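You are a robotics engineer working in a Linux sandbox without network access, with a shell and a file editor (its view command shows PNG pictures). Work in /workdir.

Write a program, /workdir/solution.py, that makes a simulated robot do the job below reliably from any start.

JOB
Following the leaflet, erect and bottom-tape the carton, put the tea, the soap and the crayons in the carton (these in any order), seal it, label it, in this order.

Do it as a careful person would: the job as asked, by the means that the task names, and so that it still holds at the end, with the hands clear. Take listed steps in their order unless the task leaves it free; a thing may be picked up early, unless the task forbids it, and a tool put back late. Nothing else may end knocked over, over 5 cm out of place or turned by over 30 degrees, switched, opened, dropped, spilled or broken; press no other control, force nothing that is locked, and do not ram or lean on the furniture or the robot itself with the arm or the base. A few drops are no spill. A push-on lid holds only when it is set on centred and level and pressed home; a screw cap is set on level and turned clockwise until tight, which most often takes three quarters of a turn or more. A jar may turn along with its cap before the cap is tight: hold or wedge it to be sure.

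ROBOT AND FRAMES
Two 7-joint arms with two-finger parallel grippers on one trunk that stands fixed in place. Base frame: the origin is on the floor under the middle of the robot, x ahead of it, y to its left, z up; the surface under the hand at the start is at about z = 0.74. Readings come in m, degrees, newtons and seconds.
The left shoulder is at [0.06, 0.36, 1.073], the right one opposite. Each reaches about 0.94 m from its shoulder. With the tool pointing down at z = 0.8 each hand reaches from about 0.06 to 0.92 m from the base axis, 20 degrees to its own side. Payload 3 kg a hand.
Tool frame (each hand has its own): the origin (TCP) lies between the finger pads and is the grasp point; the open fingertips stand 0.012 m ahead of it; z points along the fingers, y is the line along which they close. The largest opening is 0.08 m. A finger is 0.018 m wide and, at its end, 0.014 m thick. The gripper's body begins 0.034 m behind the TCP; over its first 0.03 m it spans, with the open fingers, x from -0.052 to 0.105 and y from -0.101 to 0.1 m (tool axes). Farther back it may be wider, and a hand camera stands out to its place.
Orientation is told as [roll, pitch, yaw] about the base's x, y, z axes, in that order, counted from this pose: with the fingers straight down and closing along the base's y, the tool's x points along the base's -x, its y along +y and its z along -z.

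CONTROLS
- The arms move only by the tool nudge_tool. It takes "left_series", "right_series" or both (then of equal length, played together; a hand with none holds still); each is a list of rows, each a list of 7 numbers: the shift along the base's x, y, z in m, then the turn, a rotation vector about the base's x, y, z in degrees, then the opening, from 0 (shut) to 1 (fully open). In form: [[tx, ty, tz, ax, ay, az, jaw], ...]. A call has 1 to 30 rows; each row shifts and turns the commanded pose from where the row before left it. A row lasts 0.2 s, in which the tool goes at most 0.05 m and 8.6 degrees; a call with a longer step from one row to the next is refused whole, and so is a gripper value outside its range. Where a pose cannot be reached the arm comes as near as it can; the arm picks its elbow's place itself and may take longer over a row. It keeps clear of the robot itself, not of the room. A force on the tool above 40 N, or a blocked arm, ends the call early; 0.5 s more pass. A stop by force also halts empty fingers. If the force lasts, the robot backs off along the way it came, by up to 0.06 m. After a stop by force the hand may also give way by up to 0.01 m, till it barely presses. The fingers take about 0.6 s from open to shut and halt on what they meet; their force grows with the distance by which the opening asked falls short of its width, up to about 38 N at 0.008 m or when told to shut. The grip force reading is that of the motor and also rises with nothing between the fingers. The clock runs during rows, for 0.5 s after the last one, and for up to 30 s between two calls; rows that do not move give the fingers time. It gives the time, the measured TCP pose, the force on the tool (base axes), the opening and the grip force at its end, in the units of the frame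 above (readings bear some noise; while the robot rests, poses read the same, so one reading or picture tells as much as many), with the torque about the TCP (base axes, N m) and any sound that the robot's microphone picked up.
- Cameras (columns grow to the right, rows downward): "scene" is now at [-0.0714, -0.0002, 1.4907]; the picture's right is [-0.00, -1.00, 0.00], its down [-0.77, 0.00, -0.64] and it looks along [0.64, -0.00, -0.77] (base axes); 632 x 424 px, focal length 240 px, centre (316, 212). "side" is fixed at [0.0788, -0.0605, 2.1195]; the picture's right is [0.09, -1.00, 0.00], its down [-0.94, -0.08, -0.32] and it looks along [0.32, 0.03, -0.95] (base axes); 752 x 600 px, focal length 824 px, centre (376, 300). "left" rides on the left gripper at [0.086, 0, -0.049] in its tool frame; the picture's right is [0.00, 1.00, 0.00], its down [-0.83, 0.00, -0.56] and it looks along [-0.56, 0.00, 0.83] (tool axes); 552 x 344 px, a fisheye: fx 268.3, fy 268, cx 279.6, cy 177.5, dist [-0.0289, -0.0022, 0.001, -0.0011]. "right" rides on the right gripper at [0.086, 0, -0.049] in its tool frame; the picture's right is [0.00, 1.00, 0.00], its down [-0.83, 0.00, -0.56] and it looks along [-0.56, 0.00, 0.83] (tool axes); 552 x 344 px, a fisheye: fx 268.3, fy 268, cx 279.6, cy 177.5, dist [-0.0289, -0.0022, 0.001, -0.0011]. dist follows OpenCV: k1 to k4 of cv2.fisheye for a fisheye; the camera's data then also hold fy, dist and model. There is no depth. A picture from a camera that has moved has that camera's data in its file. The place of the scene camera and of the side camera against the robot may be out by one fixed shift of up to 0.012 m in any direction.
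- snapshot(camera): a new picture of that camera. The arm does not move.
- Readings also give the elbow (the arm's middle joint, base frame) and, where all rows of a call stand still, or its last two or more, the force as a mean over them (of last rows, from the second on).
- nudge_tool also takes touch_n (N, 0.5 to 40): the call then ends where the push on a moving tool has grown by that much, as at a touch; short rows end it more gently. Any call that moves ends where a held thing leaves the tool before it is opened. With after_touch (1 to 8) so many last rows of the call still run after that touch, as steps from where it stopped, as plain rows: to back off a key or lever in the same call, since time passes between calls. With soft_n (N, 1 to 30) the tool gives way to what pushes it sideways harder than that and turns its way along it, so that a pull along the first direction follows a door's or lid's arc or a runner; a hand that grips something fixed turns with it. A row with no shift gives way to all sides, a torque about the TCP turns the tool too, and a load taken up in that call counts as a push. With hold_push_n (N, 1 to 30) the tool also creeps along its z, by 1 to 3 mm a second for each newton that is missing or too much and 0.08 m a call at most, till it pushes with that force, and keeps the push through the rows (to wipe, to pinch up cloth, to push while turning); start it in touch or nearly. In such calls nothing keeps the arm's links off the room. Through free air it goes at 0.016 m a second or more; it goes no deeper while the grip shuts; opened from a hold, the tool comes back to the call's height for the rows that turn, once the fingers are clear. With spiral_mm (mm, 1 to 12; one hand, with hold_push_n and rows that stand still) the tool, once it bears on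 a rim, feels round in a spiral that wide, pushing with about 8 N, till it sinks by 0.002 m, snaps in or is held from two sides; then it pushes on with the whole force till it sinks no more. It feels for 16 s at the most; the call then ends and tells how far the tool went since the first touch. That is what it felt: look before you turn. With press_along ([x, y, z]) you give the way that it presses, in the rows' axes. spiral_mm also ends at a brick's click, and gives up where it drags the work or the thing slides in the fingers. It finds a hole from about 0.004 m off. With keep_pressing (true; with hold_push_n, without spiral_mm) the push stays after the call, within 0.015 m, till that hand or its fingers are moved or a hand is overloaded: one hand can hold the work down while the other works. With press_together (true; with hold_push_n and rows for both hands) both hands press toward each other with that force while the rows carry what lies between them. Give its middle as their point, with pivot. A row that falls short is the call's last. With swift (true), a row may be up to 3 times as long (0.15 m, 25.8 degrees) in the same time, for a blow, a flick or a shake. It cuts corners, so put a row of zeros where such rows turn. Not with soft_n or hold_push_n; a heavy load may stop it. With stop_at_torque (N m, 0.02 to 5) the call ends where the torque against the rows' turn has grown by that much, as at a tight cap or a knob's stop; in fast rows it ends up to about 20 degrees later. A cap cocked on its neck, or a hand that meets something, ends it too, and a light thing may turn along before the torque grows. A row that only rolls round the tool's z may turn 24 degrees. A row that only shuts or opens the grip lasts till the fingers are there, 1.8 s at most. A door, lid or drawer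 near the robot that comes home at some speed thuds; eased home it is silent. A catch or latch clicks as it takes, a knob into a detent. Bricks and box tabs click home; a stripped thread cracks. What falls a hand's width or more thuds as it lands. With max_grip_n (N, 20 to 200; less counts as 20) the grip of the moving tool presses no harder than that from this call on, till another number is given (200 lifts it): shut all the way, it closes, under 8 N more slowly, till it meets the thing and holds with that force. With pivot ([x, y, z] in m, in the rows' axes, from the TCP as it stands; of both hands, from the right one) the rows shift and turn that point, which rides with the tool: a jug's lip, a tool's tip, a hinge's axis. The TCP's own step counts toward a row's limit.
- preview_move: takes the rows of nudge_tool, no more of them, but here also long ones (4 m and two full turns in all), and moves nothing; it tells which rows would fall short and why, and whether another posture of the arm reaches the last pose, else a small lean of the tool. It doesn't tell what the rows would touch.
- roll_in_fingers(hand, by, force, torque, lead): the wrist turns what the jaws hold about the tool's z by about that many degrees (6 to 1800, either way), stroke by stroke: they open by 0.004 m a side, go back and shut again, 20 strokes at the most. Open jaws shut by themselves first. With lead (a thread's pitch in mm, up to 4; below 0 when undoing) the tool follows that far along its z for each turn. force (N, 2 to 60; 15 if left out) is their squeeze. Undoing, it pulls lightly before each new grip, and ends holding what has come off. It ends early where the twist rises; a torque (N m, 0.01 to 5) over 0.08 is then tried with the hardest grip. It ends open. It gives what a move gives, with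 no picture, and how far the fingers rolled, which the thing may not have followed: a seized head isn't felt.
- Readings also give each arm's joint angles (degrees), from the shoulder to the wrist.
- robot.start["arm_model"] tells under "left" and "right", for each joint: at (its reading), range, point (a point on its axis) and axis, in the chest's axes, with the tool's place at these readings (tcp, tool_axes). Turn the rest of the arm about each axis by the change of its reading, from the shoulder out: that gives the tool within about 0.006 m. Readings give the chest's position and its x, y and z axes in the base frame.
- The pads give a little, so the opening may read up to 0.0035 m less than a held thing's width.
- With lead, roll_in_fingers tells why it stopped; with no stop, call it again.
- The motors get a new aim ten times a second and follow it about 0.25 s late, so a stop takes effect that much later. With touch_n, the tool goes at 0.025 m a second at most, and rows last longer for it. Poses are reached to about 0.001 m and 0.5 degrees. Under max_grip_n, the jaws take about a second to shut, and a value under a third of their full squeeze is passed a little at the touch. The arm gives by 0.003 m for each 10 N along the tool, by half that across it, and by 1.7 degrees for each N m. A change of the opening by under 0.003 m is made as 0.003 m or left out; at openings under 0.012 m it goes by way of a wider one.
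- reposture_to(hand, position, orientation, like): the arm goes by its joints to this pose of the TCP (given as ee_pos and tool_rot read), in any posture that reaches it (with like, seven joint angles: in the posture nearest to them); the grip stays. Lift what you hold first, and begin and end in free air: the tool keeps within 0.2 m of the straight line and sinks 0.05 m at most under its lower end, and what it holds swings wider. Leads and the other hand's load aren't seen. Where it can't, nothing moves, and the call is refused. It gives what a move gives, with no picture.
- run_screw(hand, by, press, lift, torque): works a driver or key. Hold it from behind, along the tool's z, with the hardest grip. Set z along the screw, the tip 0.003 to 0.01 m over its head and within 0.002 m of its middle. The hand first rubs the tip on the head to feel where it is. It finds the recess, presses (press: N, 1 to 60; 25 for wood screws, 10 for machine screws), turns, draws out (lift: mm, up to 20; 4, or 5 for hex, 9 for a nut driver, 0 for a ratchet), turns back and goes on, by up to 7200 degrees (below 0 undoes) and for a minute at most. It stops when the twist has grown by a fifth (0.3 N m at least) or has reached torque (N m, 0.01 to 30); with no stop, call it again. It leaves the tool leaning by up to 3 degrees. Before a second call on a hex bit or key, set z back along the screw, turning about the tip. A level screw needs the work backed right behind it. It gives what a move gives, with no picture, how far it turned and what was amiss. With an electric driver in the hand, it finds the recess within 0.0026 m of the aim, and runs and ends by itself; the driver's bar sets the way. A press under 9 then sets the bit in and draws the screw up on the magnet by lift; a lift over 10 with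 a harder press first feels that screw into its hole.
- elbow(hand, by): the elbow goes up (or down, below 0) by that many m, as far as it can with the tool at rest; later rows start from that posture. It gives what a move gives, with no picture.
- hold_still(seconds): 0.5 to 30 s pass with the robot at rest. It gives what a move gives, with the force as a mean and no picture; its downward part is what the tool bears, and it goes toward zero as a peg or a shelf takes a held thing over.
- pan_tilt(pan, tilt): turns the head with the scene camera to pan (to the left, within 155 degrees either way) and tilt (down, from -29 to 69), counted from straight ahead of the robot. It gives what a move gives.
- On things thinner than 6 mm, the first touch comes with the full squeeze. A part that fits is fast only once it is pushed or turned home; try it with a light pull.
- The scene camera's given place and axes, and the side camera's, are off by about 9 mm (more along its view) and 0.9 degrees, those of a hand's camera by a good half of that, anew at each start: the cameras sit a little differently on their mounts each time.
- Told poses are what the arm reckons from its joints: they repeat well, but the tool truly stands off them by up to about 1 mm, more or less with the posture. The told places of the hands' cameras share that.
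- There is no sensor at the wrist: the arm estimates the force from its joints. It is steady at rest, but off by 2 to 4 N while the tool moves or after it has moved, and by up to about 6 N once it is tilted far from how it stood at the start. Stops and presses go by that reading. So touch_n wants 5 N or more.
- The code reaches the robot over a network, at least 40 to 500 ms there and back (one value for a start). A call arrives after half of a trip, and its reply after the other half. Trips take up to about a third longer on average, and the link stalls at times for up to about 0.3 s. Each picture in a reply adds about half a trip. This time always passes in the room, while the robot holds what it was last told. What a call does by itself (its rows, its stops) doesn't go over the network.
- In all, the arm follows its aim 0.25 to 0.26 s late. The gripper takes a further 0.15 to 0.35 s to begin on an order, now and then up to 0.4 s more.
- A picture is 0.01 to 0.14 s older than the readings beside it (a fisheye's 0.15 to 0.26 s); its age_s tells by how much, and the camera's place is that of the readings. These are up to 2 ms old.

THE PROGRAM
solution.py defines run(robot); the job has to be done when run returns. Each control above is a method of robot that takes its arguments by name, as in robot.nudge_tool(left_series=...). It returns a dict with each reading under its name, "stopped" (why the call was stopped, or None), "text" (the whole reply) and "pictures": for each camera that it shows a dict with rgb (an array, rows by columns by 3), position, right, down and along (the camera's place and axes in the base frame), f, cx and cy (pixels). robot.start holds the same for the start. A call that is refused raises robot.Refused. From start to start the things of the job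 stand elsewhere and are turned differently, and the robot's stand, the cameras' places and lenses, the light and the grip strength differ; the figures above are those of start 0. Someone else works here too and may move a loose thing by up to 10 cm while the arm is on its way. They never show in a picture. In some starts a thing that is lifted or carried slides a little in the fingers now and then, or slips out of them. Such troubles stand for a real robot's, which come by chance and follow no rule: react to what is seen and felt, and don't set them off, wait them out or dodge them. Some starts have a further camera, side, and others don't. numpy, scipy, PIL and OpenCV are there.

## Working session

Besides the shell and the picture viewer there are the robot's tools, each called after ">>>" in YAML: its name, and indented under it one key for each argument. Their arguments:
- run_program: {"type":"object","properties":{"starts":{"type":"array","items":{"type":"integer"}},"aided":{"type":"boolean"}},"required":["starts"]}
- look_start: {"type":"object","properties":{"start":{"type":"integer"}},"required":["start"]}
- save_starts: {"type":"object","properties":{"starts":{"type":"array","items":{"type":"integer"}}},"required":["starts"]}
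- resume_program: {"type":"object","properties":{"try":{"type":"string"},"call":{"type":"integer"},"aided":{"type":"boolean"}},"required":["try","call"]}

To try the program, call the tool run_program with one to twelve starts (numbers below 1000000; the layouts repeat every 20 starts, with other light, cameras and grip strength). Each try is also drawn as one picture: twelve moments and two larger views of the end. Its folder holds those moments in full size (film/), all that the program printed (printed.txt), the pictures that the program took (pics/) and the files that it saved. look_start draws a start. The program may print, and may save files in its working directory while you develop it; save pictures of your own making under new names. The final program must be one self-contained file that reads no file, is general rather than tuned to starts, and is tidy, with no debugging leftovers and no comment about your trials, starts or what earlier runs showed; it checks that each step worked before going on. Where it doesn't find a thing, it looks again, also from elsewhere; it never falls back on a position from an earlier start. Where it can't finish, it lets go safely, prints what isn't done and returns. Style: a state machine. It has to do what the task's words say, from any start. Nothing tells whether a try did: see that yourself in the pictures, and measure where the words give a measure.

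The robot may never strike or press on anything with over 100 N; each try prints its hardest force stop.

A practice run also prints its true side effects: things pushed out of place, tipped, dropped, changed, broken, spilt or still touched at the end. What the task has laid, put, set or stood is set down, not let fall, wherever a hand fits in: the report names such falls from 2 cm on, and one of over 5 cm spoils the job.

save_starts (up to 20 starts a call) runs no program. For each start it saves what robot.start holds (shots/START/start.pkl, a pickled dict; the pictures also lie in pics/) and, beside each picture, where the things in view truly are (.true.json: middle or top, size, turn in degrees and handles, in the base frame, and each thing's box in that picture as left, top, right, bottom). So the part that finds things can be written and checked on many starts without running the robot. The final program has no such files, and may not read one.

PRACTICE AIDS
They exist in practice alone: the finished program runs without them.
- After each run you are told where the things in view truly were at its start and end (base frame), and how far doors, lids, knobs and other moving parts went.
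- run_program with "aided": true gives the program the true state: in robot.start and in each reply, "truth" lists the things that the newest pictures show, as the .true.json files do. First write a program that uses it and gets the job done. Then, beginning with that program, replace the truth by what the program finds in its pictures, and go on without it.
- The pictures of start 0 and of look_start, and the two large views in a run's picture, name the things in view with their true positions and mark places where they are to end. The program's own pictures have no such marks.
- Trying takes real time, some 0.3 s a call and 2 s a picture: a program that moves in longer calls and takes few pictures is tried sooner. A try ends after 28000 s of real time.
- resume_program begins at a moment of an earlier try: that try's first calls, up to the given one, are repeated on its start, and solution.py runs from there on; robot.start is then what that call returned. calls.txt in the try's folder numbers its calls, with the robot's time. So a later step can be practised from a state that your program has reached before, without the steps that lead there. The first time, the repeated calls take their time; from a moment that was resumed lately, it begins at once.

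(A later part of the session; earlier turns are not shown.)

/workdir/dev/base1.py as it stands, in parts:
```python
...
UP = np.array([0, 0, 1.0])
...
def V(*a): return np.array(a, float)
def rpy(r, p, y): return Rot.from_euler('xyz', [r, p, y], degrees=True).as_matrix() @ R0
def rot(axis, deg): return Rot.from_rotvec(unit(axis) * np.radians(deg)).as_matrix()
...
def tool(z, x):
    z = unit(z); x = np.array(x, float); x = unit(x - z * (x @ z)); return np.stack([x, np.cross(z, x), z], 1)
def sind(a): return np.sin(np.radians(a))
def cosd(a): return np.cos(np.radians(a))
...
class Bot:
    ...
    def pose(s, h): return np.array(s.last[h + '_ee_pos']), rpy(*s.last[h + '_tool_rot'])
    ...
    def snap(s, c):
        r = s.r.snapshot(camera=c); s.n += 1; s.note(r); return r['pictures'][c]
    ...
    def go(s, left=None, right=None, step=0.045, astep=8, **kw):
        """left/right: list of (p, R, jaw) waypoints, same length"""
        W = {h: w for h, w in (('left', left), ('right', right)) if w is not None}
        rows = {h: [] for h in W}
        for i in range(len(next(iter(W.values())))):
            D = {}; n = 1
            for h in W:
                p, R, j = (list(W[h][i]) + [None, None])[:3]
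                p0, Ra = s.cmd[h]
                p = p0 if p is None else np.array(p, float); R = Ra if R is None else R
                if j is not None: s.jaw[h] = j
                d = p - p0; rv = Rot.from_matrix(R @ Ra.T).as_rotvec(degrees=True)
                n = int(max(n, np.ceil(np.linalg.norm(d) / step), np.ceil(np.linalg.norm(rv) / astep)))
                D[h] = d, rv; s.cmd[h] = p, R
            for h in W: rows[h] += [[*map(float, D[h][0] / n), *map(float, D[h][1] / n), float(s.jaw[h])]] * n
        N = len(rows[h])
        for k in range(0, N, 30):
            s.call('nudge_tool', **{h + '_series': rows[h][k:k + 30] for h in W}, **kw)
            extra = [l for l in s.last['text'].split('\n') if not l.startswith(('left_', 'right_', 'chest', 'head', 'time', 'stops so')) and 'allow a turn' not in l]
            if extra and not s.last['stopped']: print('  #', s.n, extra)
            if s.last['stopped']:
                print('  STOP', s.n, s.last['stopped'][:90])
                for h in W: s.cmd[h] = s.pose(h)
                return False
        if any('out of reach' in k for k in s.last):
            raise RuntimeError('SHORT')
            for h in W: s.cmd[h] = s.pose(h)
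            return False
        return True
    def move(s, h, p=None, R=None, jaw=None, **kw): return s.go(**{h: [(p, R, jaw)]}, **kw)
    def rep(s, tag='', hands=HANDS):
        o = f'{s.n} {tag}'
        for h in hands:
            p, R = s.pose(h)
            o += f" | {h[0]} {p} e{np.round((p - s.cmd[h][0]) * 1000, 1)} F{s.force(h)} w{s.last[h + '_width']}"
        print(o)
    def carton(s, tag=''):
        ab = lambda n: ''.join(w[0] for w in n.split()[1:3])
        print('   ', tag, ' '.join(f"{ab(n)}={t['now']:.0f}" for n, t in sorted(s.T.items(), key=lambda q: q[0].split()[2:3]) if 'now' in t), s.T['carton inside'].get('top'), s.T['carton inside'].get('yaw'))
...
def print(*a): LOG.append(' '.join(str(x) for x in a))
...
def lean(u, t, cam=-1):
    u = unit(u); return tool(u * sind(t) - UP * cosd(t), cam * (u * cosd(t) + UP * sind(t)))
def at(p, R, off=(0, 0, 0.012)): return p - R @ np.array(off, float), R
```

```bash
cd /workdir; bash L; tail -2 $(ls -d runs/* | tail -1)/calls.txt
```

```text
/workdir/runs/018_start10
3  | l [0.7199 0.1454 0.7665] e[ 0.2  0.  10.5] F[ 4.2  1.2 19.2] w0.0637 | r [0.6088 0.0593 0.8035] e[-1.5 -0.2 -0.1] F[-6.4 -2.5  2.1] w0.0
     rb=-0 bb=-108 fb=-0 lb=0 bt=-1 ft=2 lt=-1 bw=178 rw=2 lw=2 [0.593, 0.238, 0.815] -82.0
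4  | l [0.7199 0.1454 0.7665] e[ 0.2  0.  10.5] F[ 4.1  1.3 18.8] w0.0637 | r [0.6092 0.0591 0.8034] e[-1.1 -0.4 -0.2] F[-5.3 -2.7  2.2] w0.0
     rb=-0 bb=-108 fb=-0 lb=0 bt=-1 ft=2 lt=-1 bw=178 rw=2 lw=2 [0.592, 0.237, 0.815] -82.0
5  | l [0.7196 0.1454 0.7665] e[-0.1  0.  10.5] F[ 3.3  1.1 19. ] w0.0637 | r [0.5506 0.0519 0.7816] e[ 0.4 -0.2  0.6] F[-0.1 -1.6  2.8] w0.0
     rb=-0 bb=-63 fb=-0 lb=0 bt=0 ft=2 lt=-1 bw=178 rw=2 lw=2 [0.591, 0.237, 0.814] -82.0
6  | l [0.7196 0.1449 0.7667] e[-0.1 -0.5 10.7] F[ 5.6 -0.2 18.3] w0.0634 | r [0.5482 0.0487 0.7578] e[-0.2 -0.4  7.6] F[-2.5 -6.1 21.1] w0.0
     rb=-0 bb=-63 fb=-0 lb=0 bt=0 ft=1 lt=-1 bw=178 rw=2 lw=2 [0.591, 0.234, 0.817] -82.0
7  | l [0.5976 0.3551 0.7553] e[-4.5 -0.6  0.3] F[ 1.8 -0.3  0.6] w0.0241 | r [0.5483 0.0489 0.7578] e[-0.1 -0.2  7.6] F[-2.2 -5.7 20.2] w0.0
     rb=-0 bb=-63 fb=-0 lb=0 bt=0 ft=1 lt=-1 bw=178 rw=2 lw=2 [0.591, 0.235, 0.817] -82.0
8  | l [0.5974 0.3549 0.7549] e[-4.7 -0.8 -0.1] F[1.4 0.5 0. ] w0.0241 | r [0.5483 0.0489 0.7576] e[-0.1 -0.2 11.4] F[-3.8 -7.9 29.6] w0.0
     rb=-0 bb=-63 fb=-0 lb=0 bt=0 ft=1 lt=-1 bw=178 rw=2 lw=2 [0.591, 0.235, 0.817] -82.0
9 2 | l [0.5993 0.3485 0.7555] e[-4.3  4.8  0.1] F[ 0.3 12.2  0.8] w0.0241 | r [0.5485 0.0489 0.7576] e[ 0.1 -0.2 11.4] F[-4.  -8.2 29.6] w0.0
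     rb=-0 bb=-63 fb=-0 lb=0 bt=0 ft=1 lt=-1 bw=178 rw=2 lw=2 [0.592, 0.234, 0.817] -82.0
10 6 | l [0.5999 0.3475 0.7691] e[-3.8  4.8  0.2] F[ 0.8 10.1 -0.4] w0.0241 | r [0.5486 0.0489 0.7576] e[ 0.2 -0.2 11.4] F[-3.6 -8.5 29.6] w0.0
     rb=-0 bb=-63 fb=-0 lb=0 bt=0 ft=1 lt=-1 bw=174 rw=6 lw=6 [0.593, 0.229, 0.823] -82.0
11 12 | l [0.6001 0.3455 0.7884] e[-4.   5.5  0.3] F[ 0.7 11.8  0.7] w0.0241 | r [0.5486 0.0489 0.7576] e[ 0.2 -0.2 11.4] F[-3.7 -8.7 29.6] w0.0
     rb=-0 bb=-63 fb=-0 lb=0 bt=0 ft=1 lt=-1 bw=168 rw=12 lw=12 [0.594, 0.221, 0.832] -82.0
12 20 | l [0.601  0.339  0.8141] e[-3.9  5.8  1.6] F[ 1.9 12.5  2.4] w0.0241 | r [0.5487 0.0488 0.7576] e[ 0.3 -0.3 11.4] F[-4.  -9.  29.6] w0.0
     rb=0 bb=-64 fb=-0 lb=0 bt=0 ft=1 lt=-1 bw=160 rw=20 lw=20 [0.596, 0.207, 0.843] -82.0
13 30 | l [0.6017 0.3205 0.8414] e[-4.9  1.2  0.1] F[0.4 4.5 0.8] w0.0241 | r [0.5487 0.0488 0.7576] e[ 0.3 -0.3 11.4] F[-3.5 -8.3 29.2] w0.0
     rb=-0 bb=-67 fb=-0 lb=0 bt=0 ft=1 lt=-1 bw=149 rw=31 lw=31 [0.599, 0.186, 0.855] -82.0
14 40 | l [0.6033 0.2996 0.8681] e[-5.7 -0.4 -0. ] F[ 1.1  0.6 -2.4] w0.0241 | r [0.5487 0.0489 0.7576] e[ 0.3 -0.2 11.4] F[-3.8 -8.1 29.8] w0.0
     rb=-0 bb=-67 fb=-0 lb=0 bt=0 ft=1 lt=-1 bw=139 rw=41 lw=41 [0.602, 0.166, 0.862] -82.0
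17  | l [0.5956 0.3686 0.867 ] e[-4.8 -0.9 -1.1] F[ 1.  -0.6  0. ] w0.0241 | r [0.5488 0.0492 0.7574] e[ 0.4  0.1 11.2] F[-2.  -7.8 29.3] w0.0
    rel rb=-0 bb=-63 fb=-0 lb=0 bt=0 ft=1 lt=-1 bw=175 rw=5 lw=5 [0.594, 0.23, 0.823] -83.0
33 74.0 s snapshot
34 75.9 s nudge_tool
```

```bash
cd /workdir/dev; cat > e12.py <<'EOF'
def main(b):
    c = V(0.636, 0.244, 0.74); ex = V(cosd(-83), sind(-83), 0); ey = np.cross(UP, ex)
    C = lambda x, y, z: c + x * ex + y * ey + z * UP
    b.snap('side'); b.snap('scene')
    RB = lean(ey, 34); RA = lean(ex, 0)
    b.go(right=[(b.cmd['right'][0] + UP * 0.01,), at(C(0.18, -0.112, 0.018), RB), at(C(0.18, -0.108, -0.004), RB)], step=0.01); b.rep(); b.carton()
    b.go(left=[at(C(-0.115, -0.03, 0.1), RA) + (0.3,), at(C(-0.115, -0.03, 0.012), RA)])
    P = lambda a, t: at(C(0.1 - 0.194 * cosd(a), -0.03, 0.0036 + 0.194 * sind(a)), lean(ex, t), (-0.009, 0, 0.005))
    Q = lambda a: at(C(0.1 - 0.175 * cosd(a) - 0.012 * sind(a), -0.02, 0.0036 + 0.175 * sind(a) - 0.012 * cosd(a)), lean(ex - 0.3 * ey * (a > 60), 55), (0, 0, 0.004))
    b.go(left=[P(5, 0), P(12, 5), P(20, 15), P(30, 25), P(40, 40), Q(50)], step=0.008); b.rep(); b.carton()
    a0 = 50
    for a in (70, 90, 105, 120, 135):
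        b.go(left=[Q(x) for x in np.linspace(a0, a, 6)], step=0.01); b.rep(a, ['left']); b.carton()
        if a == 90: b.snap('scene')
        b.go(left=[Q(x) for x in np.linspace(a, 50, 6)], step=0.01); b.rep(50, ['left']); b.carton()
    b.snap('scene')
EOF
cat base1.py e12.py > ../solution.py
```

```text
(no output)
```

>>> resume_program:
  try: "018_start10"
  call: 34
  aided: true

```text
start 10: the program ran to its end; ended at 136 s after 19 calls; force stops 1, the hardest at 53 N; side effects: return box right bottom is still touched; picture: runs/019_start10/film.png
truly, at the start (base frame, m): tea middle [0.734, -0.096, 0.77], turned 19.0 degrees; carton inside top [0.594, 0.245, 0.813], turned -88.0 degrees; soap middle [0.515, -0.2, 0.757], turned -90.0 degrees; crayons middle [0.497, -0.355, 0.754], turned -38.0 degrees; return waybill middle [0.665, -0.24, 0.815], turned -90.0 degrees; carton left bottom flap middle [0.555, 0.274, 0.748], turned to 0.0 degrees (shut 90.0, open 0.0); carton front bottom flap middle [0.552, 0.244, 0.742], turned to 0.0 degrees (shut 90.0, open 0.0); carton left wall middle [0.637, 0.277, 0.748], turned to 2.0 degrees (shut 90.0, open 0.0); carton back bottom flap middle [0.557, 0.104, 0.751], turned to 0.0 degrees (shut 90.0, open 0.0); label feeder middle [0.691, -0.24, 0.777], turned -90.0 degrees; carton right bottom flap middle [0.562, 0.074, 0.744], turned to -0.0 degrees (shut 90.0, open 0.0); red tape gun middle [0.634, 0.454, 0.769], turned 10.0 degrees; carton back wall middle [0.644, 0.107, 0.751], turned to 178.0 degrees (shut 90.0, open 0.0); carton left top flap middle [0.72, 0.28, 0.748], turned to 0.0 degrees (shut 90.0, open 0.0); carton front top flap middle [0.725, 0.25, 0.742], turned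 to 0.0 degrees (shut 90.0, open 0.0); carton right wall middle [0.645, 0.077, 0.744], turned to 2.0 degrees (shut 90.0, open 0.0)
truly, at the end (base frame, m): carton middle [0.634, 0.242, 0.745], turned -77.0 degrees; tea middle [0.734, -0.096, 0.77], turned 19.0 degrees; carton inside top [0.591, 0.229, 0.817], turned -77.0 degrees; soap middle [0.515, -0.2, 0.757], turned -90.0 degrees; crayons middle [0.497, -0.355, 0.754], turned -38.0 degrees; return waybill middle [0.665, -0.24, 0.815], turned -90.0 degrees; carton right bottom flap middle [0.591, 0.058, 0.75], turned to -0.3 degrees (shut 90.0, open 0.0); carton back bottom flap middle [0.6, 0.09, 0.798], turned to -62.7 degrees (shut 90.0, open 0.0); carton left wall middle [0.627, 0.272, 0.761], turned to 8.9 degrees (shut 90.0, open 0.0); carton left bottom flap middle [0.547, 0.253, 0.761], turned to 0.0 degrees (shut 90.0, open 0.0); carton right wall middle [0.672, 0.076, 0.75], turned to 8.9 degrees (shut 90.0, open 0.0); carton back wall middle [0.665, 0.106, 0.766], turned to 171.1 degrees (shut 90.0, open 0.0); carton front bottom flap middle [0.55, 0.222, 0.745], turned to -0.0 degrees (shut 90.0, open 0.0); carton left top flap middle [0.707, 0.29, 0.761], turned to -1.1 degrees (shut 90.0, open 0.0); carton front top flap middle [0.718, 0.261, 0.746], turned to 1.1 degrees (shut 90.0, open 0.0); carton back top flap middle [0.749, 0.126, 0.766], turned to 0.3 degrees (shut 90.0, open 0.0)
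truly, parts that move: carton left bottom flap turns from 90 (shut) to 0 (open) degrees: 0 at the start, 0 to 0 on the way, 0 at the end; carton front bottom flap turns from 90 (shut) to 0 (open) degrees: 0 at the start, 0 to 0 on the way, -0 at the end; carton left wall turns from 90 (shut) to 0 (open) degrees: 2 at the start, 2 to 41.3 on the way, 8.9 at the end; carton back bottom flap turns from 90 (shut) to 0 (open) degrees: 0 at the start, -107.5 to 0 on the way, -62.7 at the end; carton right bottom flap turns from 90 (shut) to 0 (open) degrees: -0 at the start, -0.3 to 0.4 on the way, -0.3 at the end; carton back wall turns from 90 (shut) to 0 (open) degrees: 178 at the start, 138.7 to 178 on the way, 171.1 at the end; carton left top flap turns from 90 (shut) to 0 (open) degrees: 0 at the start, -1.3 to 0 on the way, -1.1 at the end; carton front top flap turns from 90 (shut) to 0 (open) degrees: 0 at the start, 0 to 1.5 on the way, 1.1 at the end
```

```bash
cd /workdir; bash L; tail -2 $(ls -d runs/* | tail -1)/calls.txt; bash M 3 0.9 scene
```

```text
/workdir/runs/019_start10
  STOP 3 stopped in row 9 (right hand): the force on the tool passed its limit at 53 N (the reading
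3  | l [0.5959 0.3689 0.8672] e[0.2 0.1 0.1] F[ 0.5 -0.5  0.3] w0.0241 | r [0.5422 0.0516 0.7576] e[0. 0. 0.] F[0.3 0.  4.3] w0.0099
     rb=-0 bb=-63 lb=0 fb=-0 lt=-1 bt=0 ft=1 rw=6 bw=174 lw=6 [0.593, 0.229, 0.823] -82.0
5  | l [0.6127 0.2664 0.8731] e[-0.4  0.1  0.9] F[ 0.2 -0.5 -0.8] w0.0241 | r [0.5427 0.0511 0.7569] e[ 0.5 -0.5 -0.7] F[-0.2  0.4  3.7] w0.0
     rb=-0 bb=-63 lb=0 fb=-0 lt=-1 bt=0 ft=1 rw=9 bw=171 lw=9 [0.594, 0.22, 0.825] -81.0
6 70 | l [0.6195 0.2161 0.9071] e[-0.7 -0.   0.9] F[ 0.6  0.3 -0.6] w0.0241
     rb=-0 bb=-63 lb=0 fb=-0 lt=-1 bt=0 ft=1 rw=9 bw=171 lw=9 [0.593, 0.221, 0.825] -80.0
7 50 | l [0.6116 0.2661 0.8729] e[-1.5 -0.2  0.7] F[ 0.8 -1.1 -0.4] w0.0241
     rb=-0 bb=-63 lb=0 fb=-0 lt=-1 bt=0 ft=1 rw=9 bw=171 lw=9 [0.593, 0.221, 0.825] -80.0
8 90 | l [0.6269 0.1577 0.9206] e[-0.5  0.3 -0.3] F[ 1.3 -1.  -0.2] w0.0241
     rb=-0 bb=-63 lb=0 fb=-0 lt=-1 bt=0 ft=1 rw=9 bw=171 lw=9 [0.593, 0.222, 0.824] -80.0
10 50 | l [0.6116 0.2663 0.8726] e[-1.5 -0.   0.4] F[ 0.5 -0.8  0.8] w0.0241
     rb=-0 bb=-63 lb=0 fb=-0 lt=-1 bt=0 ft=1 rw=9 bw=171 lw=9 [0.593, 0.223, 0.823] -80.0
11 105 | l [0.632  0.1123 0.919 ] e[-1.   0.2  1. ] F[0.1 0.5 0.3] w0.0241
     rb=-0 bb=-63 lb=0 fb=-0 lt=-1 bt=0 ft=1 rw=9 bw=171 lw=9 [0.593, 0.224, 0.822] -79.0
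12 50 | l [0.6123 0.2665 0.8725] e[-0.8  0.2  0.3] F[ 1.6 -1.4  0.5] w0.0241
     rb=-0 bb=-63 lb=0 fb=-0 lt=-1 bt=0 ft=1 rw=9 bw=171 lw=9 [0.592, 0.225, 0.822] -79.0
13 120 | l [0.6371 0.0684 0.9028] e[-1.2 -0.6 -0.6] F[0.6 1.2 0.3] w0.0241
     rb=-0 bb=-63 lb=0 fb=-0 lt=-1 bt=0 ft=1 rw=9 bw=171 lw=9 [0.592, 0.226, 0.821] -79.0
14 50 | l [0.6119 0.2664 0.8727] e[-1.2  0.1  0.5] F[1.9 0.1 0.1] w0.0241
     rb=-0 bb=-63 lb=0 fb=-0 lt=-1 bt=0 ft=1 rw=9 bw=171 lw=9 [0.592, 0.227, 0.82] -78.0
16 135 | l [0.6417 0.0313 0.8779] e[-1.2  0.2 -0.2] F[-0.2 -0.6  1.3] w0.0241
     rb=-0 bb=-63 lb=0 fb=-0 lt=-1 bt=0 ft=1 rw=9 bw=171 lw=9 [0.592, 0.228, 0.819] -78.0
18 50 | l [0.6121 0.2666 0.8728] e[-1.   0.3  0.6] F[ 2.2 -0.8  0.6] w0.0241
     rb=-0 bb=-63 lb=0 fb=-0 lt=-1 bt=0 ft=1 rw=9 bw=171 lw=9 [0.591, 0.23, 0.817] -77.0
52 136.0 s nudge_tool
53 136.0 s snapshot
```

View /tmp/a.png

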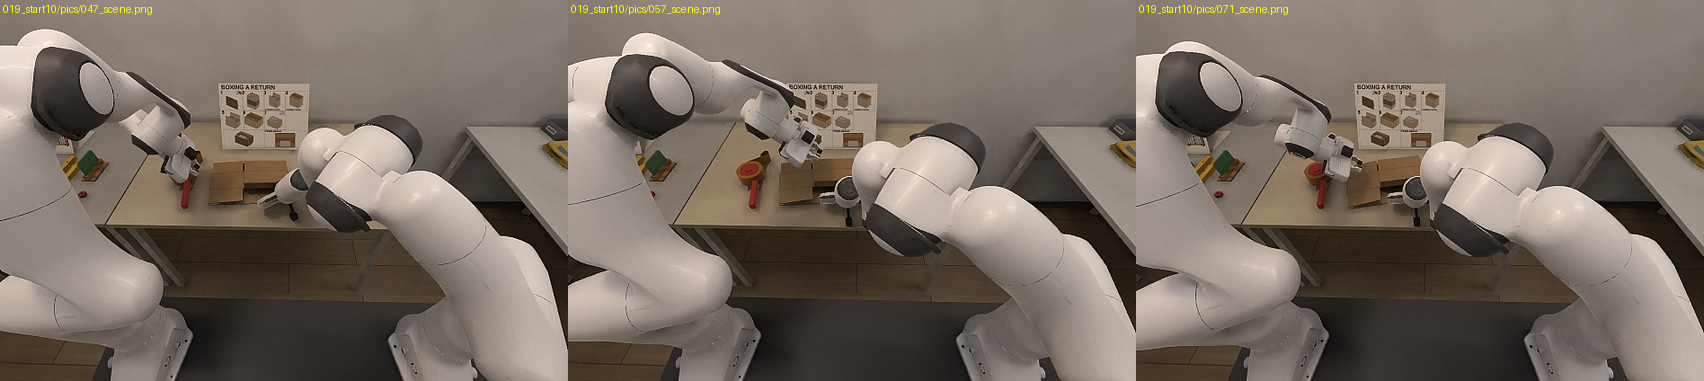

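```bash
cd /workdir/dev; python3 - <<'EOF'
s=open('base1.py').read()
s=s.replace("""                for h in W: s.cmd[h] = s.pose(h)
                return False
        if any""","""                if 'touch_n' not in kw: raise RuntimeError('STOP')
                for h in W: s.cmd[h] = s.pose(h)
                return False
        if any""")
open('base1.py','w').write(s)
s=open('e12.py').read()
s=s.replace("V(0.636, 0.244, 0.74); ex = V(cosd(-83), sind(-83), 0)","V(0.634, 0.242, 0.74); ex = V(cosd(-77), sind(-77), 0)").replace("-0.108, -0.004","-0.108, -0.002").replace("[P(5, 0), P(12, 5)","[P(2, 0), P(6, 0), P(12, 5)").replace("-0.03, 0.012), RA","-0.03, 0.003), RA")
open('e12.py','w').write(s)
EOF
cat base1.py e12.py > ../solution.py
```

```text
(no output)
```

>>> resume_program:
  try: "019_start10"
  call: 53
  aided: true

```text
start 10: the program ran to its end; ended at 197 s after 19 calls; force stops 1, the hardest at 53 N; side effects: return box right bottom is still touched; picture: runs/020_start10/film.png
truly, at the start (base frame, m): tea middle [0.734, -0.096, 0.77], turned 19.0 degrees; carton inside top [0.594, 0.245, 0.813], turned -88.0 degrees; soap middle [0.515, -0.2, 0.757], turned -90.0 degrees; crayons middle [0.497, -0.355, 0.754], turned -38.0 degrees; return waybill middle [0.665, -0.24, 0.815], turned -90.0 degrees; carton left bottom flap middle [0.555, 0.274, 0.748], turned to 0.0 degrees (shut 90.0, open 0.0); carton front bottom flap middle [0.552, 0.244, 0.742], turned to 0.0 degrees (shut 90.0, open 0.0); carton left wall middle [0.637, 0.277, 0.748], turned to 2.0 degrees (shut 90.0, open 0.0); carton back bottom flap middle [0.557, 0.104, 0.751], turned to 0.0 degrees (shut 90.0, open 0.0); label feeder middle [0.691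, -0.24, 0.777], turned -90.0 degrees; carton right bottom flap middle [0.562, 0.074, 0.744], turned to -0.0 degrees (shut 90.0, open 0.0); red tape gun middle [0.634, 0.454, 0.769], turned 10.0 degrees; carton back wall middle [0.644, 0.107, 0.751], turned to 178.0 degrees (shut 90.0, open 0.0); carton left top flap middle [0.72, 0.28, 0.748], turned to 0.0 degrees (shut 90.0, open 0.0); carton front top flap middle [0.725, 0.25, 0.742], turned to 0.0 degrees (shut 90.0, open 0.0); carton right wall middle [0.645, 0.077, 0.744], turned to 2.0 degrees (shut 90.0, open 0.0)
truly, at the end (base frame, m): carton middle [0.695, 0.104, 0.827], turned -95.0 degrees; tea middle [0.732, -0.141, 0.77], turned -4.0 degrees; carton inside top [0.648, 0.046, 0.867], turned -95.0 degrees; soap middle [0.515, -0.2, 0.757], turned -90.0 degrees; crayons middle [0.497, -0.355, 0.754], turned -38.0 degrees; return waybill middle [0.665, -0.24, 0.815], turned -90.0 degrees; carton right bottom flap middle [0.603, -0.016, 0.743], turned to -2.5 degrees (shut 90.0, open 0.0); carton front bottom flap middle [0.609, 0.111, 0.828], turned to -2.3 degrees (shut 90.0, open 0.0); carton right wall middle [0.685, -0.022, 0.743], turned to 57.2 degrees (shut 90.0, open 0.0); carton back bottom flap middle [0.614, -0.059, 0.847], turned to -56.0 degrees (shut 90.0, open 0.0); carton back wall middle [0.686, -0.039, 0.83], turned to 122.8 degrees (shut 90.0, open 0.0); carton left bottom flap middle [0.614, 0.092, 0.916], turned to 0.0 degrees (shut 90.0, open 0.0); carton left wall middle [0.696, 0.086, 0.914], turned to 57.2 degrees (shut 90.0, open 0.0); carton right top flap middle [0.768, -0.027, 0.742], turned to 1.1 degrees (shut 90.0, open 0.0); red tape gun middle [0.634, 0.454, 0.769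], turned 10.0 degrees; carton front top flap middle [0.781, 0.097, 0.826], turned to 1.0 degrees (shut 90.0, open 0.0)
truly, parts that move: carton left bottom flap turns from 90 (shut) to 0 (open) degrees: 0 at the start, 0 to 0 on the way, 0 at the end; carton front bottom flap turns from 90 (shut) to 0 (open) degrees: 0 at the start, -15.7 to 0 on the way, -2.3 at the end; carton left wall turns from 90 (shut) to 0 (open) degrees: 2 at the start, 2 to 117 on the way, 57.2 at the end; carton back bottom flap turns from 90 (shut) to 0 (open) degrees: 0 at the start, -67 to 0 on the way, -56 at the end; carton right bottom flap turns from 90 (shut) to 0 (open) degrees: -0 at the start, -17.8 to -0 on the way, -2.5 at the end; carton back wall turns from 90 (shut) to 0 (open) degrees: 178 at the start, 63 to 178 on the way, 122.8 at the end; carton left top flap turns from 90 (shut) to 0 (open) degrees: 0 at the start, -1.1 to 0 on the way, -1 at the end; carton front top flap turns from 90 (shut) to 0 (open) degrees: 0 at the start, 0 to 1.2 on the way, 1 at the end
```

```bash
cd /workdir; bash L; tail -2 $(ls -d runs/* | tail -1)/calls.txt; bash M 3 0.9 scene
```

```text
/workdir/runs/020_start10
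3  | l [0.6115 0.2667 0.8732] e[-0.4  0.   0.4] F[ 1.  -1.3 -0.7] w0.0241 | r [0.5616 0.0412 0.7551] e[-1.1  0.4  7.2] F[-5.4 -5.7 20.9] w0.0
     rb=-0 bb=-63 lb=0 fb=0 lt=-1 ft=1 rt=0 lw=9 rw=9 bw=171 [0.591, 0.219, 0.828] -74.0
5  | l [0.6085 0.2612 0.8731] e[-0.4 -0.6  0.9] F[ 0.4  1.9 -0.7] w0.0238 | r [0.5627 0.0414 0.7551] e[-0.   0.6  7.2] F[-4.4 -5.1 21.4] w0.0
     rb=-0 bb=-63 lb=0 fb=0 lt=-1 ft=1 rt=0 lw=51 rw=51 bw=129 [0.616, 0.142, 0.865] -76.0
6 70 | l [0.6208 0.2126 0.9068] e[-0.4 -0.   0.6] F[-0.5  1.7 -2.3] w0.0238
     rb=0 bb=-63 lb=0 fb=0 lt=-1 ft=1 rt=0 lw=73 rw=73 bw=107 [0.624, 0.096, 0.862] -70.0
7 50 | l [0.6087 0.2614 0.873 ] e[-0.2 -0.4  0.8] F[ 2.4 -0.1 -0.8] w0.0241
     rb=-0 bb=-63 lb=0 fb=0 lt=-1 ft=1 rt=0 lw=51 rw=51 bw=129 [0.616, 0.142, 0.865] -76.0
8 90 | l [0.6347 0.1549 0.9211] e[ 0.2 -0.1  0.2] F[-0.7  1.4 -0.2] w0.0241
     rb=-0 bb=-63 lb=0 fb=0 lt=-1 ft=1 rt=0 lw=93 rw=93 bw=87 [0.634, 0.059, 0.843] 66.0
10 50 | l [0.6086 0.261  0.8725] e[-0.3 -0.8  0.3] F[ 2.1 -1.4  0.6] w0.0241
     rb=-0 bb=-63 lb=0 fb=0 lt=-1 ft=1 rt=0 lw=51 rw=51 bw=129 [0.617, 0.142, 0.865] -76.0
11 105 | l [0.6462 0.1106 0.9215] e[1.4 0.1 3.5] F[2.3 4.4 4.8] w0.0241
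     rb=-11 bb=-64 lb=0 fb=0 lt=-1 ft=1 rt=0 bt=0 lw=108 rw=108 bw=72 [0.642, 0.038, 0.831] 103.0
12 50 | l [0.6084 0.2614 0.8721] e[-0.5 -0.4 -0.1] F[ 0.5 -1.1  1.3] w0.0241
     rb=-0 bb=-62 lb=0 fb=0 lt=-1 ft=1 rt=0 bt=0 lw=50 rw=50 bw=130 [0.618, 0.142, 0.865] -76.0
13 120 | l [0.6559 0.0697 0.9066] e[1.3 1.5 3.2] F[3.2 3.8 7. ] w0.0244
     rb=-18 bb=-67 lb=0 fb=0 lt=-1 ft=1 rt=0 bt=0 lw=117 rw=117 bw=63 [0.648, 0.011, 0.82] 105.0
14 50 | l [0.6092 0.2614 0.8728] e[ 0.3 -0.4  0.6] F[ 1.7 -0.3  0.6] w0.0241
     rb=-2 bb=-60 lb=0 fb=0 lt=-1 ft=1 rt=1 bt=0 lw=54 rw=54 bw=126 [0.642, 0.077, 0.867] -86.0
16 135 | l [0.6628 0.0321 0.8801] e[-0.3  1.1  2. ] F[-0.2  4.1  6.6] w0.0241
     rb=-1 bb=-56 lb=0 fb=-16 lt=-1 ft=1 rt=1 bt=0 lw=116 rw=116 bw=64 [0.643, -0.037, 0.813] 87.0
18 50 | l [0.6094 0.2612 0.8725] e[ 0.5 -0.6  0.3] F[ 1.2 -1.7 -0.1] w0.0241
     rb=-2 bb=-56 lb=0 fb=-2 lt=-1 ft=1 rt=1 bt=1 lw=57 rw=57 bw=123 [0.648, 0.046, 0.867] -95.0
71 196.8 s nudge_tool
72 196.9 s snapshot
```

View /tmp/a.png

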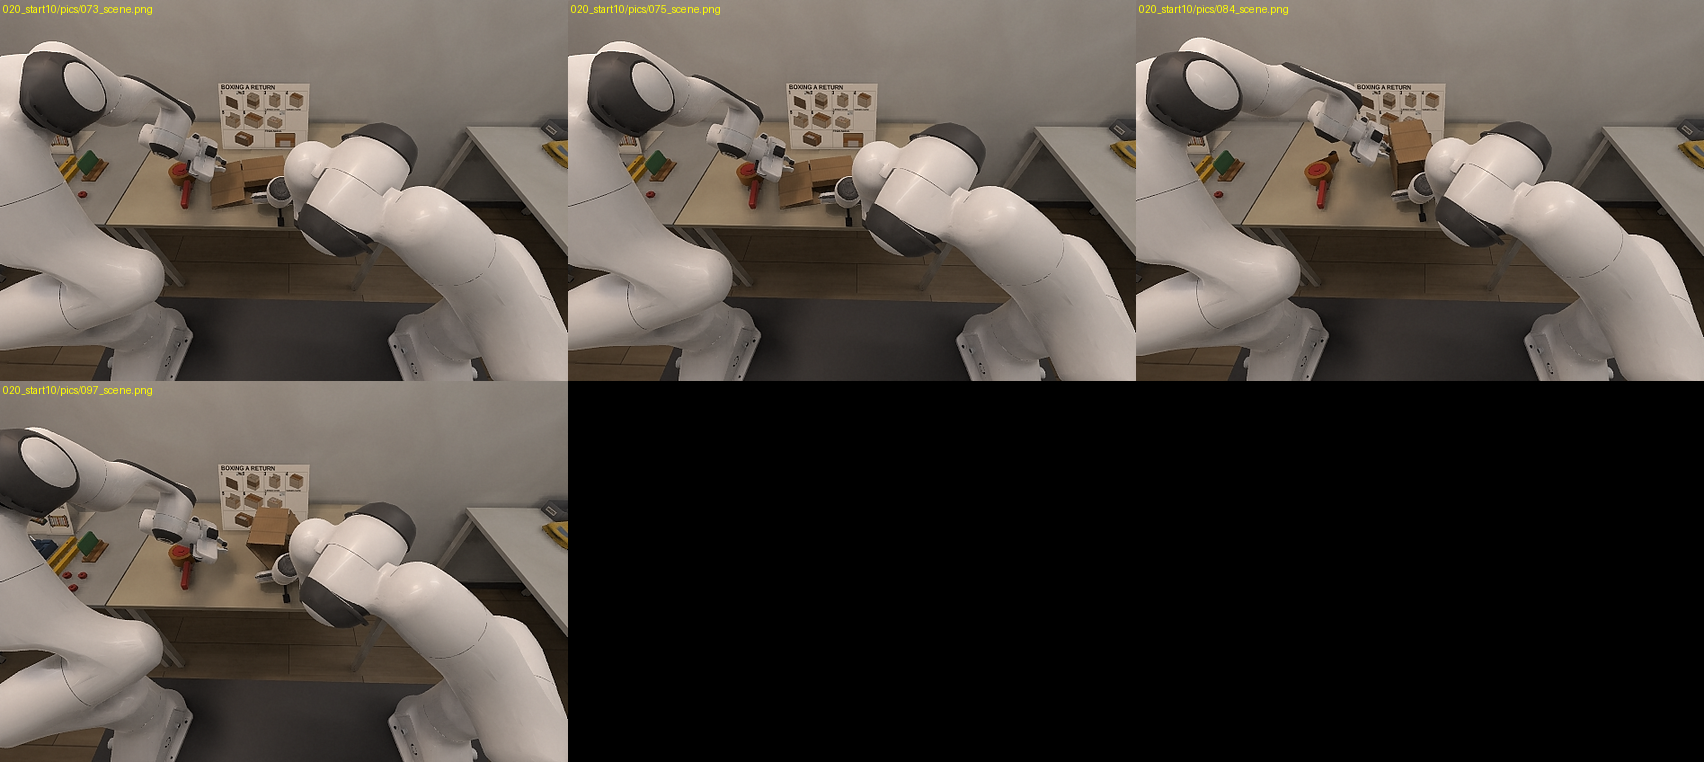

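```bash
cd /workdir/dev; cat > e13.py <<'EOF'
def main(b):
    c = V(0.639, 0.247, 0.74); ex = V(cosd(-88), sind(-88), 0); ey = np.cross(UP, ex)
    C = lambda x, y, z: c + x * ex + y * ey + z * UP
    RA = lean(ex, 33); RG = lambda t: tool(ey * sind(t) - UP * cosd(t), ex)
    b.go(left=[([0.5, 0.45, 1.05], rpy(0, 0, -88), 0.7)], right=[([0.5, -0.2, 1.0], RG(15), 0.75)])
    b.snap('side'); b.snap('scene')
    xg = 0.12; pad = (0, 0.03, 0.005)
    b.go(left=[at(C(-0.01, 0, 0.1), RA), at(C(-0.01, 0, 0.02), RA)], right=[at(C(xg, -0.133, 0.1), RG(15), pad), at(C(xg, -0.133, 0.012), RG(15), pad)])
    b.move('left', *at(C(-0.01, 0, 0.003), RA), step=0.004); b.rep(); b.carton()
    P = lambda a, t, r: at(C(xg, -0.051 - r * cosd(a), 0.009 + r * sind(a)), RG(t), pad)
    for a, t, r in ((3, 15, 0.066), (12, 15, 0.066), (25, 15, 0.066), (40, 18, 0.066), (55, 22, 0.066), (65, 25, 0.064), (65, 25, 0.042)):
        b.move('right', *P(a, t, r), step=0.006); b.rep(a, ['right']); b.carton()
    b.move('right', C(xg, -0.049 - 0.047 * cosd(65), 0.01 + 0.047 * sind(65)), jaw=0.0, step=0.008); b.move('right'); b.rep(); b.carton()
    b.go(left=[(b.cmd['left'][0] + UP * 0.06,), (C(-0.2, 0, 0.16), lean(ex, 50), 1.0)]); b.carton()
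    b.move('right', b.cmd['right'][0] + UP * 0.08, RG(15), step=0.02); b.carton()
    m = V(0.55, 0.12, 0.74)
    def S(th, a=28, dz=0):
        xc = rot(UP, -th / 2) @ V(0, -1, 0); zc = np.cross(UP, xc); w = -cosd(th) * xc - sind(th) * zc
        B0 = m - 0.1 * xc - 0.07 * w; f = cosd(a) * UP + sind(a) * zc
        G = B0 + 0.08 * xc + (0.172 + dz) * UP + 0.047 * f + 0.002 * zc, tool(-f, xc)
        n = cosd(th) * zc - sind(th) * xc
        F = at(B0 + 0.115 * w + 0.004 * n + 0.15 * UP, lean(V(0, -1, 0), 70), (0, 0.04, 0.011))
        return G, F
    b.move('right', *S(3, dz=0.03)[0], step=0.02); b.rep(); b.carton(); b.snap('scene')
    for n in ('back top', 'back bottom', 'left top'): print(b.T[f'carton {n} flap'])
    b.move('right', *S(3)[0], step=0.01); b.rep(); b.carton()
    F = S(-8)[1]
    b.go(left=[(F[0] + V(0, 0.08, 0), F[1]), F], step=0.02); b.snap('left')
    t0 = 3
    for th in (20, 45, 70, 90, 110, 125, 140):
        W = [S(t) for t in np.linspace(t0, th, 5)]; t0 = th
        b.go(right=[w[0] for w in W], left=[w[1] for w in W], step=0.006); b.rep(th); b.carton(b.last['right_ft_torque'])
        if th in (45, 90, 140): b.snap('scene')
EOF
cat base1.py e13.py > ../solution.py; python3 dry.py 10 -v
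```

```text
call 1: gap 0.296 table 0.263 err 0.000 lim 24 [  7 -16 -18 139  -6  57 -95] [ 19 -13   2 150  -9  30 -64]
call 4: gap 0.092 table 0.016 err 0.000 lim 27 [  10   38   -6  114   61   43 -135] [ 39  46   6 101 -35  26 -18]
call 5: gap 0.092 table -0.001 err 0.000 lim 59 [   9   40   -6  113   62   42 -136]
call 6: gap 0.090 table -0.001 err 0.000 lim 51 [ 38  48   7  98 -34  27 -20]
call 7: gap 0.091 table -0.001 err 0.000 lim 52 [ 38  46   7  98 -34  28 -21]
call 8: gap 0.091 table -0.001 err 0.000 lim 53 [ 37  45   8  98 -33  29 -22]
call 9: gap 0.086 table -0.001 err 0.000 lim 54 [ 39  44   6  99 -35  28 -20]
call 10: gap 0.083 table -0.001 err 0.000 lim 56 [ 41  43   3  99 -38  27 -17]
call 11: gap 0.082 table -0.001 err 0.000 lim 56 [ 43  43   0  98 -41  25 -14]
call 12: gap 0.082 table -0.001 err 0.000 lim 53 [ 42  46   0  95 -41  24 -14]
call 13: gap 0.085 table -0.001 err 0.000 lim 53 [ 45  45  -2  99 -43  22 -10]
call 14: gap 0.092 table -0.001 err 0.000 lim 54 [ 45  45  -2  99 -43  22 -10]
call 15: gap 0.087 table 0.029 err 0.000 lim 58 [  -9   30  -14  107   55   77 -141]
call 16: gap 0.253 table 0.070 err 0.000 lim 56 [ 34  37  11  98 -29  37 -27]
call 17: gap 0.254 table 0.113 err 0.000 lim 54 [ 19  45  24  66   1  93 -48]
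Traceback (most recent call last):
  File "solution.py", line 80, in run
    try: main(Bot(robot))
         ~~~~^^^^^^^^^^^^
  File "solution.py", line 116, in main
    for n in ('back top', 'back bottom', 'left top'): print(b.T[f'carton {n} flap'])
                                                            ~~~^^^^^^^^^^^^^^^^^^^^
KeyError: 'carton back top flap'
```

```bash
cd /workdir/dev; sed -i "s/RA = lean(ex, 33)/RA = lean(ex, 26)/; s/print(b.T\[f'carton {n} flap'\])/print(b.T.get(f'carton {n} flap',{}).get('pivot'))/" e13.py; cat base1.py e13.py > ../solution.py; python3 dry.py 10 -v | tail -12
```

```text
call 15: gap 0.073 table 0.043 err 0.000 lim 57 [ -12   30  -11  108   53   76 -140]
call 16: gap 0.253 table 0.070 err 0.000 lim 56 [ 34  37  11  98 -29  37 -27]
call 17: gap 0.261 table 0.113 err 0.000 lim 54 [ 19  45  24  66   1  93 -48]
call 19: gap 0.303 table 0.113 err 0.000 lim 52 [ 19  47  24  69   1  89 -49]
call 20: gap 0.177 table 0.070 err 0.000 lim 38 [ -10   18   -2  136   71   77 -154]
call 22: gap 0.176 table 0.070 err 0.000 lim 39 [  -9   20   -2  133   72   78 -153] [ 18  46  23  69   4  86 -43]
call 23: gap 0.183 table 0.070 err 0.000 lim 41 [  -9   21   -1  132   72   77 -152] [ 17  45  22  71   8  81 -35]
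call 25: gap 0.173 table 0.070 err 0.000 lim 42 [  -8   22    0  130   74   76 -151] [ 16  44  21  74  12  75 -26]
call 26: gap 0.155 table 0.070 err 0.000 lim 44 [  -7   22    1  129   75   75 -151] [ 16  42  20  78  15  69 -19]
call 28: gap 0.134 table 0.070 err 0.000 lim 45 [  -5   23    2  129   77   73 -150] [ 16  41  19  81  17  63 -12]
call 29: gap 0.116 table 0.070 err 0.000 lim 45 [  -4   23    3  128   78   72 -150] [17 39 19 84 19 58 -6]
call 30: gap 0.098 table 0.070 err 0.000 lim 46 [  -3   23    4  128   80   71 -149] [18 38 18 87 21 53 -1]
```

>>> run_program:
  starts: [10]
  aided: true

```text
start 10: the program ran to its end; ended at 41 s after 31 calls; force stops 0; side effects: return box is still touched; return box left is still touched; return box back bottom is still touched; picture: runs/021_start10/film.png
truly, at the start (base frame, m): tea middle [0.734, -0.096, 0.77], turned 19.0 degrees; carton inside top [0.594, 0.245, 0.813], turned -88.0 degrees; soap middle [0.515, -0.2, 0.757], turned -90.0 degrees; crayons middle [0.497, -0.355, 0.754], turned -38.0 degrees; return waybill middle [0.665, -0.24, 0.815], turned -90.0 degrees; carton left bottom flap middle [0.555, 0.274, 0.748], turned to 0.0 degrees (shut 90.0, open 0.0); carton front bottom flap middle [0.552, 0.244, 0.742], turned to 0.0 degrees (shut 90.0, open 0.0); carton left wall middle [0.637, 0.277, 0.748], turned to 2.0 degrees (shut 90.0, open 0.0); carton back bottom flap middle [0.557, 0.104, 0.751], turned to 0.0 degrees (shut 90.0, open 0.0); label feeder middle [0.691, -0.24, 0.777], turned -90.0 degrees; carton right bottom flap middle [0.562, 0.074, 0.744], turned to -0.0 degrees (shut 90.0, open 0.0); red tape gun middle [0.634, 0.454, 0.769], turned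 10.0 degrees; carton back wall middle [0.644, 0.107, 0.751], turned to 178.0 degrees (shut 90.0, open 0.0); carton left top flap middle [0.72, 0.28, 0.748], turned to 0.0 degrees (shut 90.0, open 0.0); carton front top flap middle [0.725, 0.25, 0.742], turned to 0.0 degrees (shut 90.0, open 0.0); carton right wall middle [0.645, 0.077, 0.744], turned to 2.0 degrees (shut 90.0, open 0.0)
truly, at the end (base frame, m): carton middle [0.489, 0.157, 0.942], turned -154.0 degrees; tea middle [0.734, -0.096, 0.77], turned 19.0 degrees; carton inside top [0.539, 0.094, 0.968], turned -154.0 degrees; soap middle [0.515, -0.2, 0.757], turned -90.0 degrees; crayons middle [0.497, -0.355, 0.754], turned -38.0 degrees; return waybill middle [0.665, -0.24, 0.815], turned -90.0 degrees; carton back bottom flap middle [0.625, 0.063, 0.963], turned to 1.4 degrees (shut 90.0, open 0.0); carton left wall middle [0.609, 0.143, 0.861], turned to 113.7 degrees (shut 90.0, open 0.0); carton left bottom flap middle [0.655, 0.15, 0.928], turned to 0.0 degrees (shut 90.0, open 0.0); carton back wall middle [0.576, 0.055, 0.892], turned to 66.3 degrees (shut 90.0, open 0.0); carton left top flap middle [0.562, 0.136, 0.793], turned to -0.2 degrees (shut 90.0, open 0.0); carton front bottom flap middle [0.538, 0.164, 1.013], turned to 0.1 degrees (shut 90.0, open 0.0); carton front top flap middle [0.44, 0.15, 0.871], turned to -0.5 degrees (shut 90.0, open 0.0); carton back top flap middle [0.526, 0.051, 0.822], turned to 6.8 degrees (shut 90.0, open 0.0); carton right bottom flap middle [0.503, 0.075, 1.041], turned to 0.0 degrees (shut 90.0, open 0.0); carton right wall middle [0.457, 0.068, 0.973], turned to 113.7 degrees (shut 90.0, open 0.0)
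truly, parts that move: carton left bottom flap turns from 90 (shut) to 0 (open) degrees: 0 at the start, 0 to 0 on the way, 0 at the end; carton front bottom flap turns from 90 (shut) to 0 (open) degrees: 0 at the start, 0 to 0.1 on the way, 0.1 at the end; carton left wall turns from 90 (shut) to 0 (open) degrees: 2 at the start, 2 to 113.7 on the way, 113.7 at the end; carton back bottom flap turns from 90 (shut) to 0 (open) degrees: 0 at the start, -63.1 to 12.8 on the way, 1.4 at the end; carton right bottom flap turns from 90 (shut) to 0 (open) degrees: -0 at the start, -0 to -0 on the way, 0 at the end; carton back wall turns from 90 (shut) to 0 (open) degrees: 178 at the start, 66.3 to 178 on the way, 66.3 at the end; carton left top flap turns from 90 (shut) to 0 (open) degrees: 0 at the start, -0.4 to 4.6 on the way, -0.2 at the end; carton front top flap turns from 90 (shut) to 0 (open) degrees: 0 at the start, -0.6 to 0.9 on the way, -0.5 at the end
```

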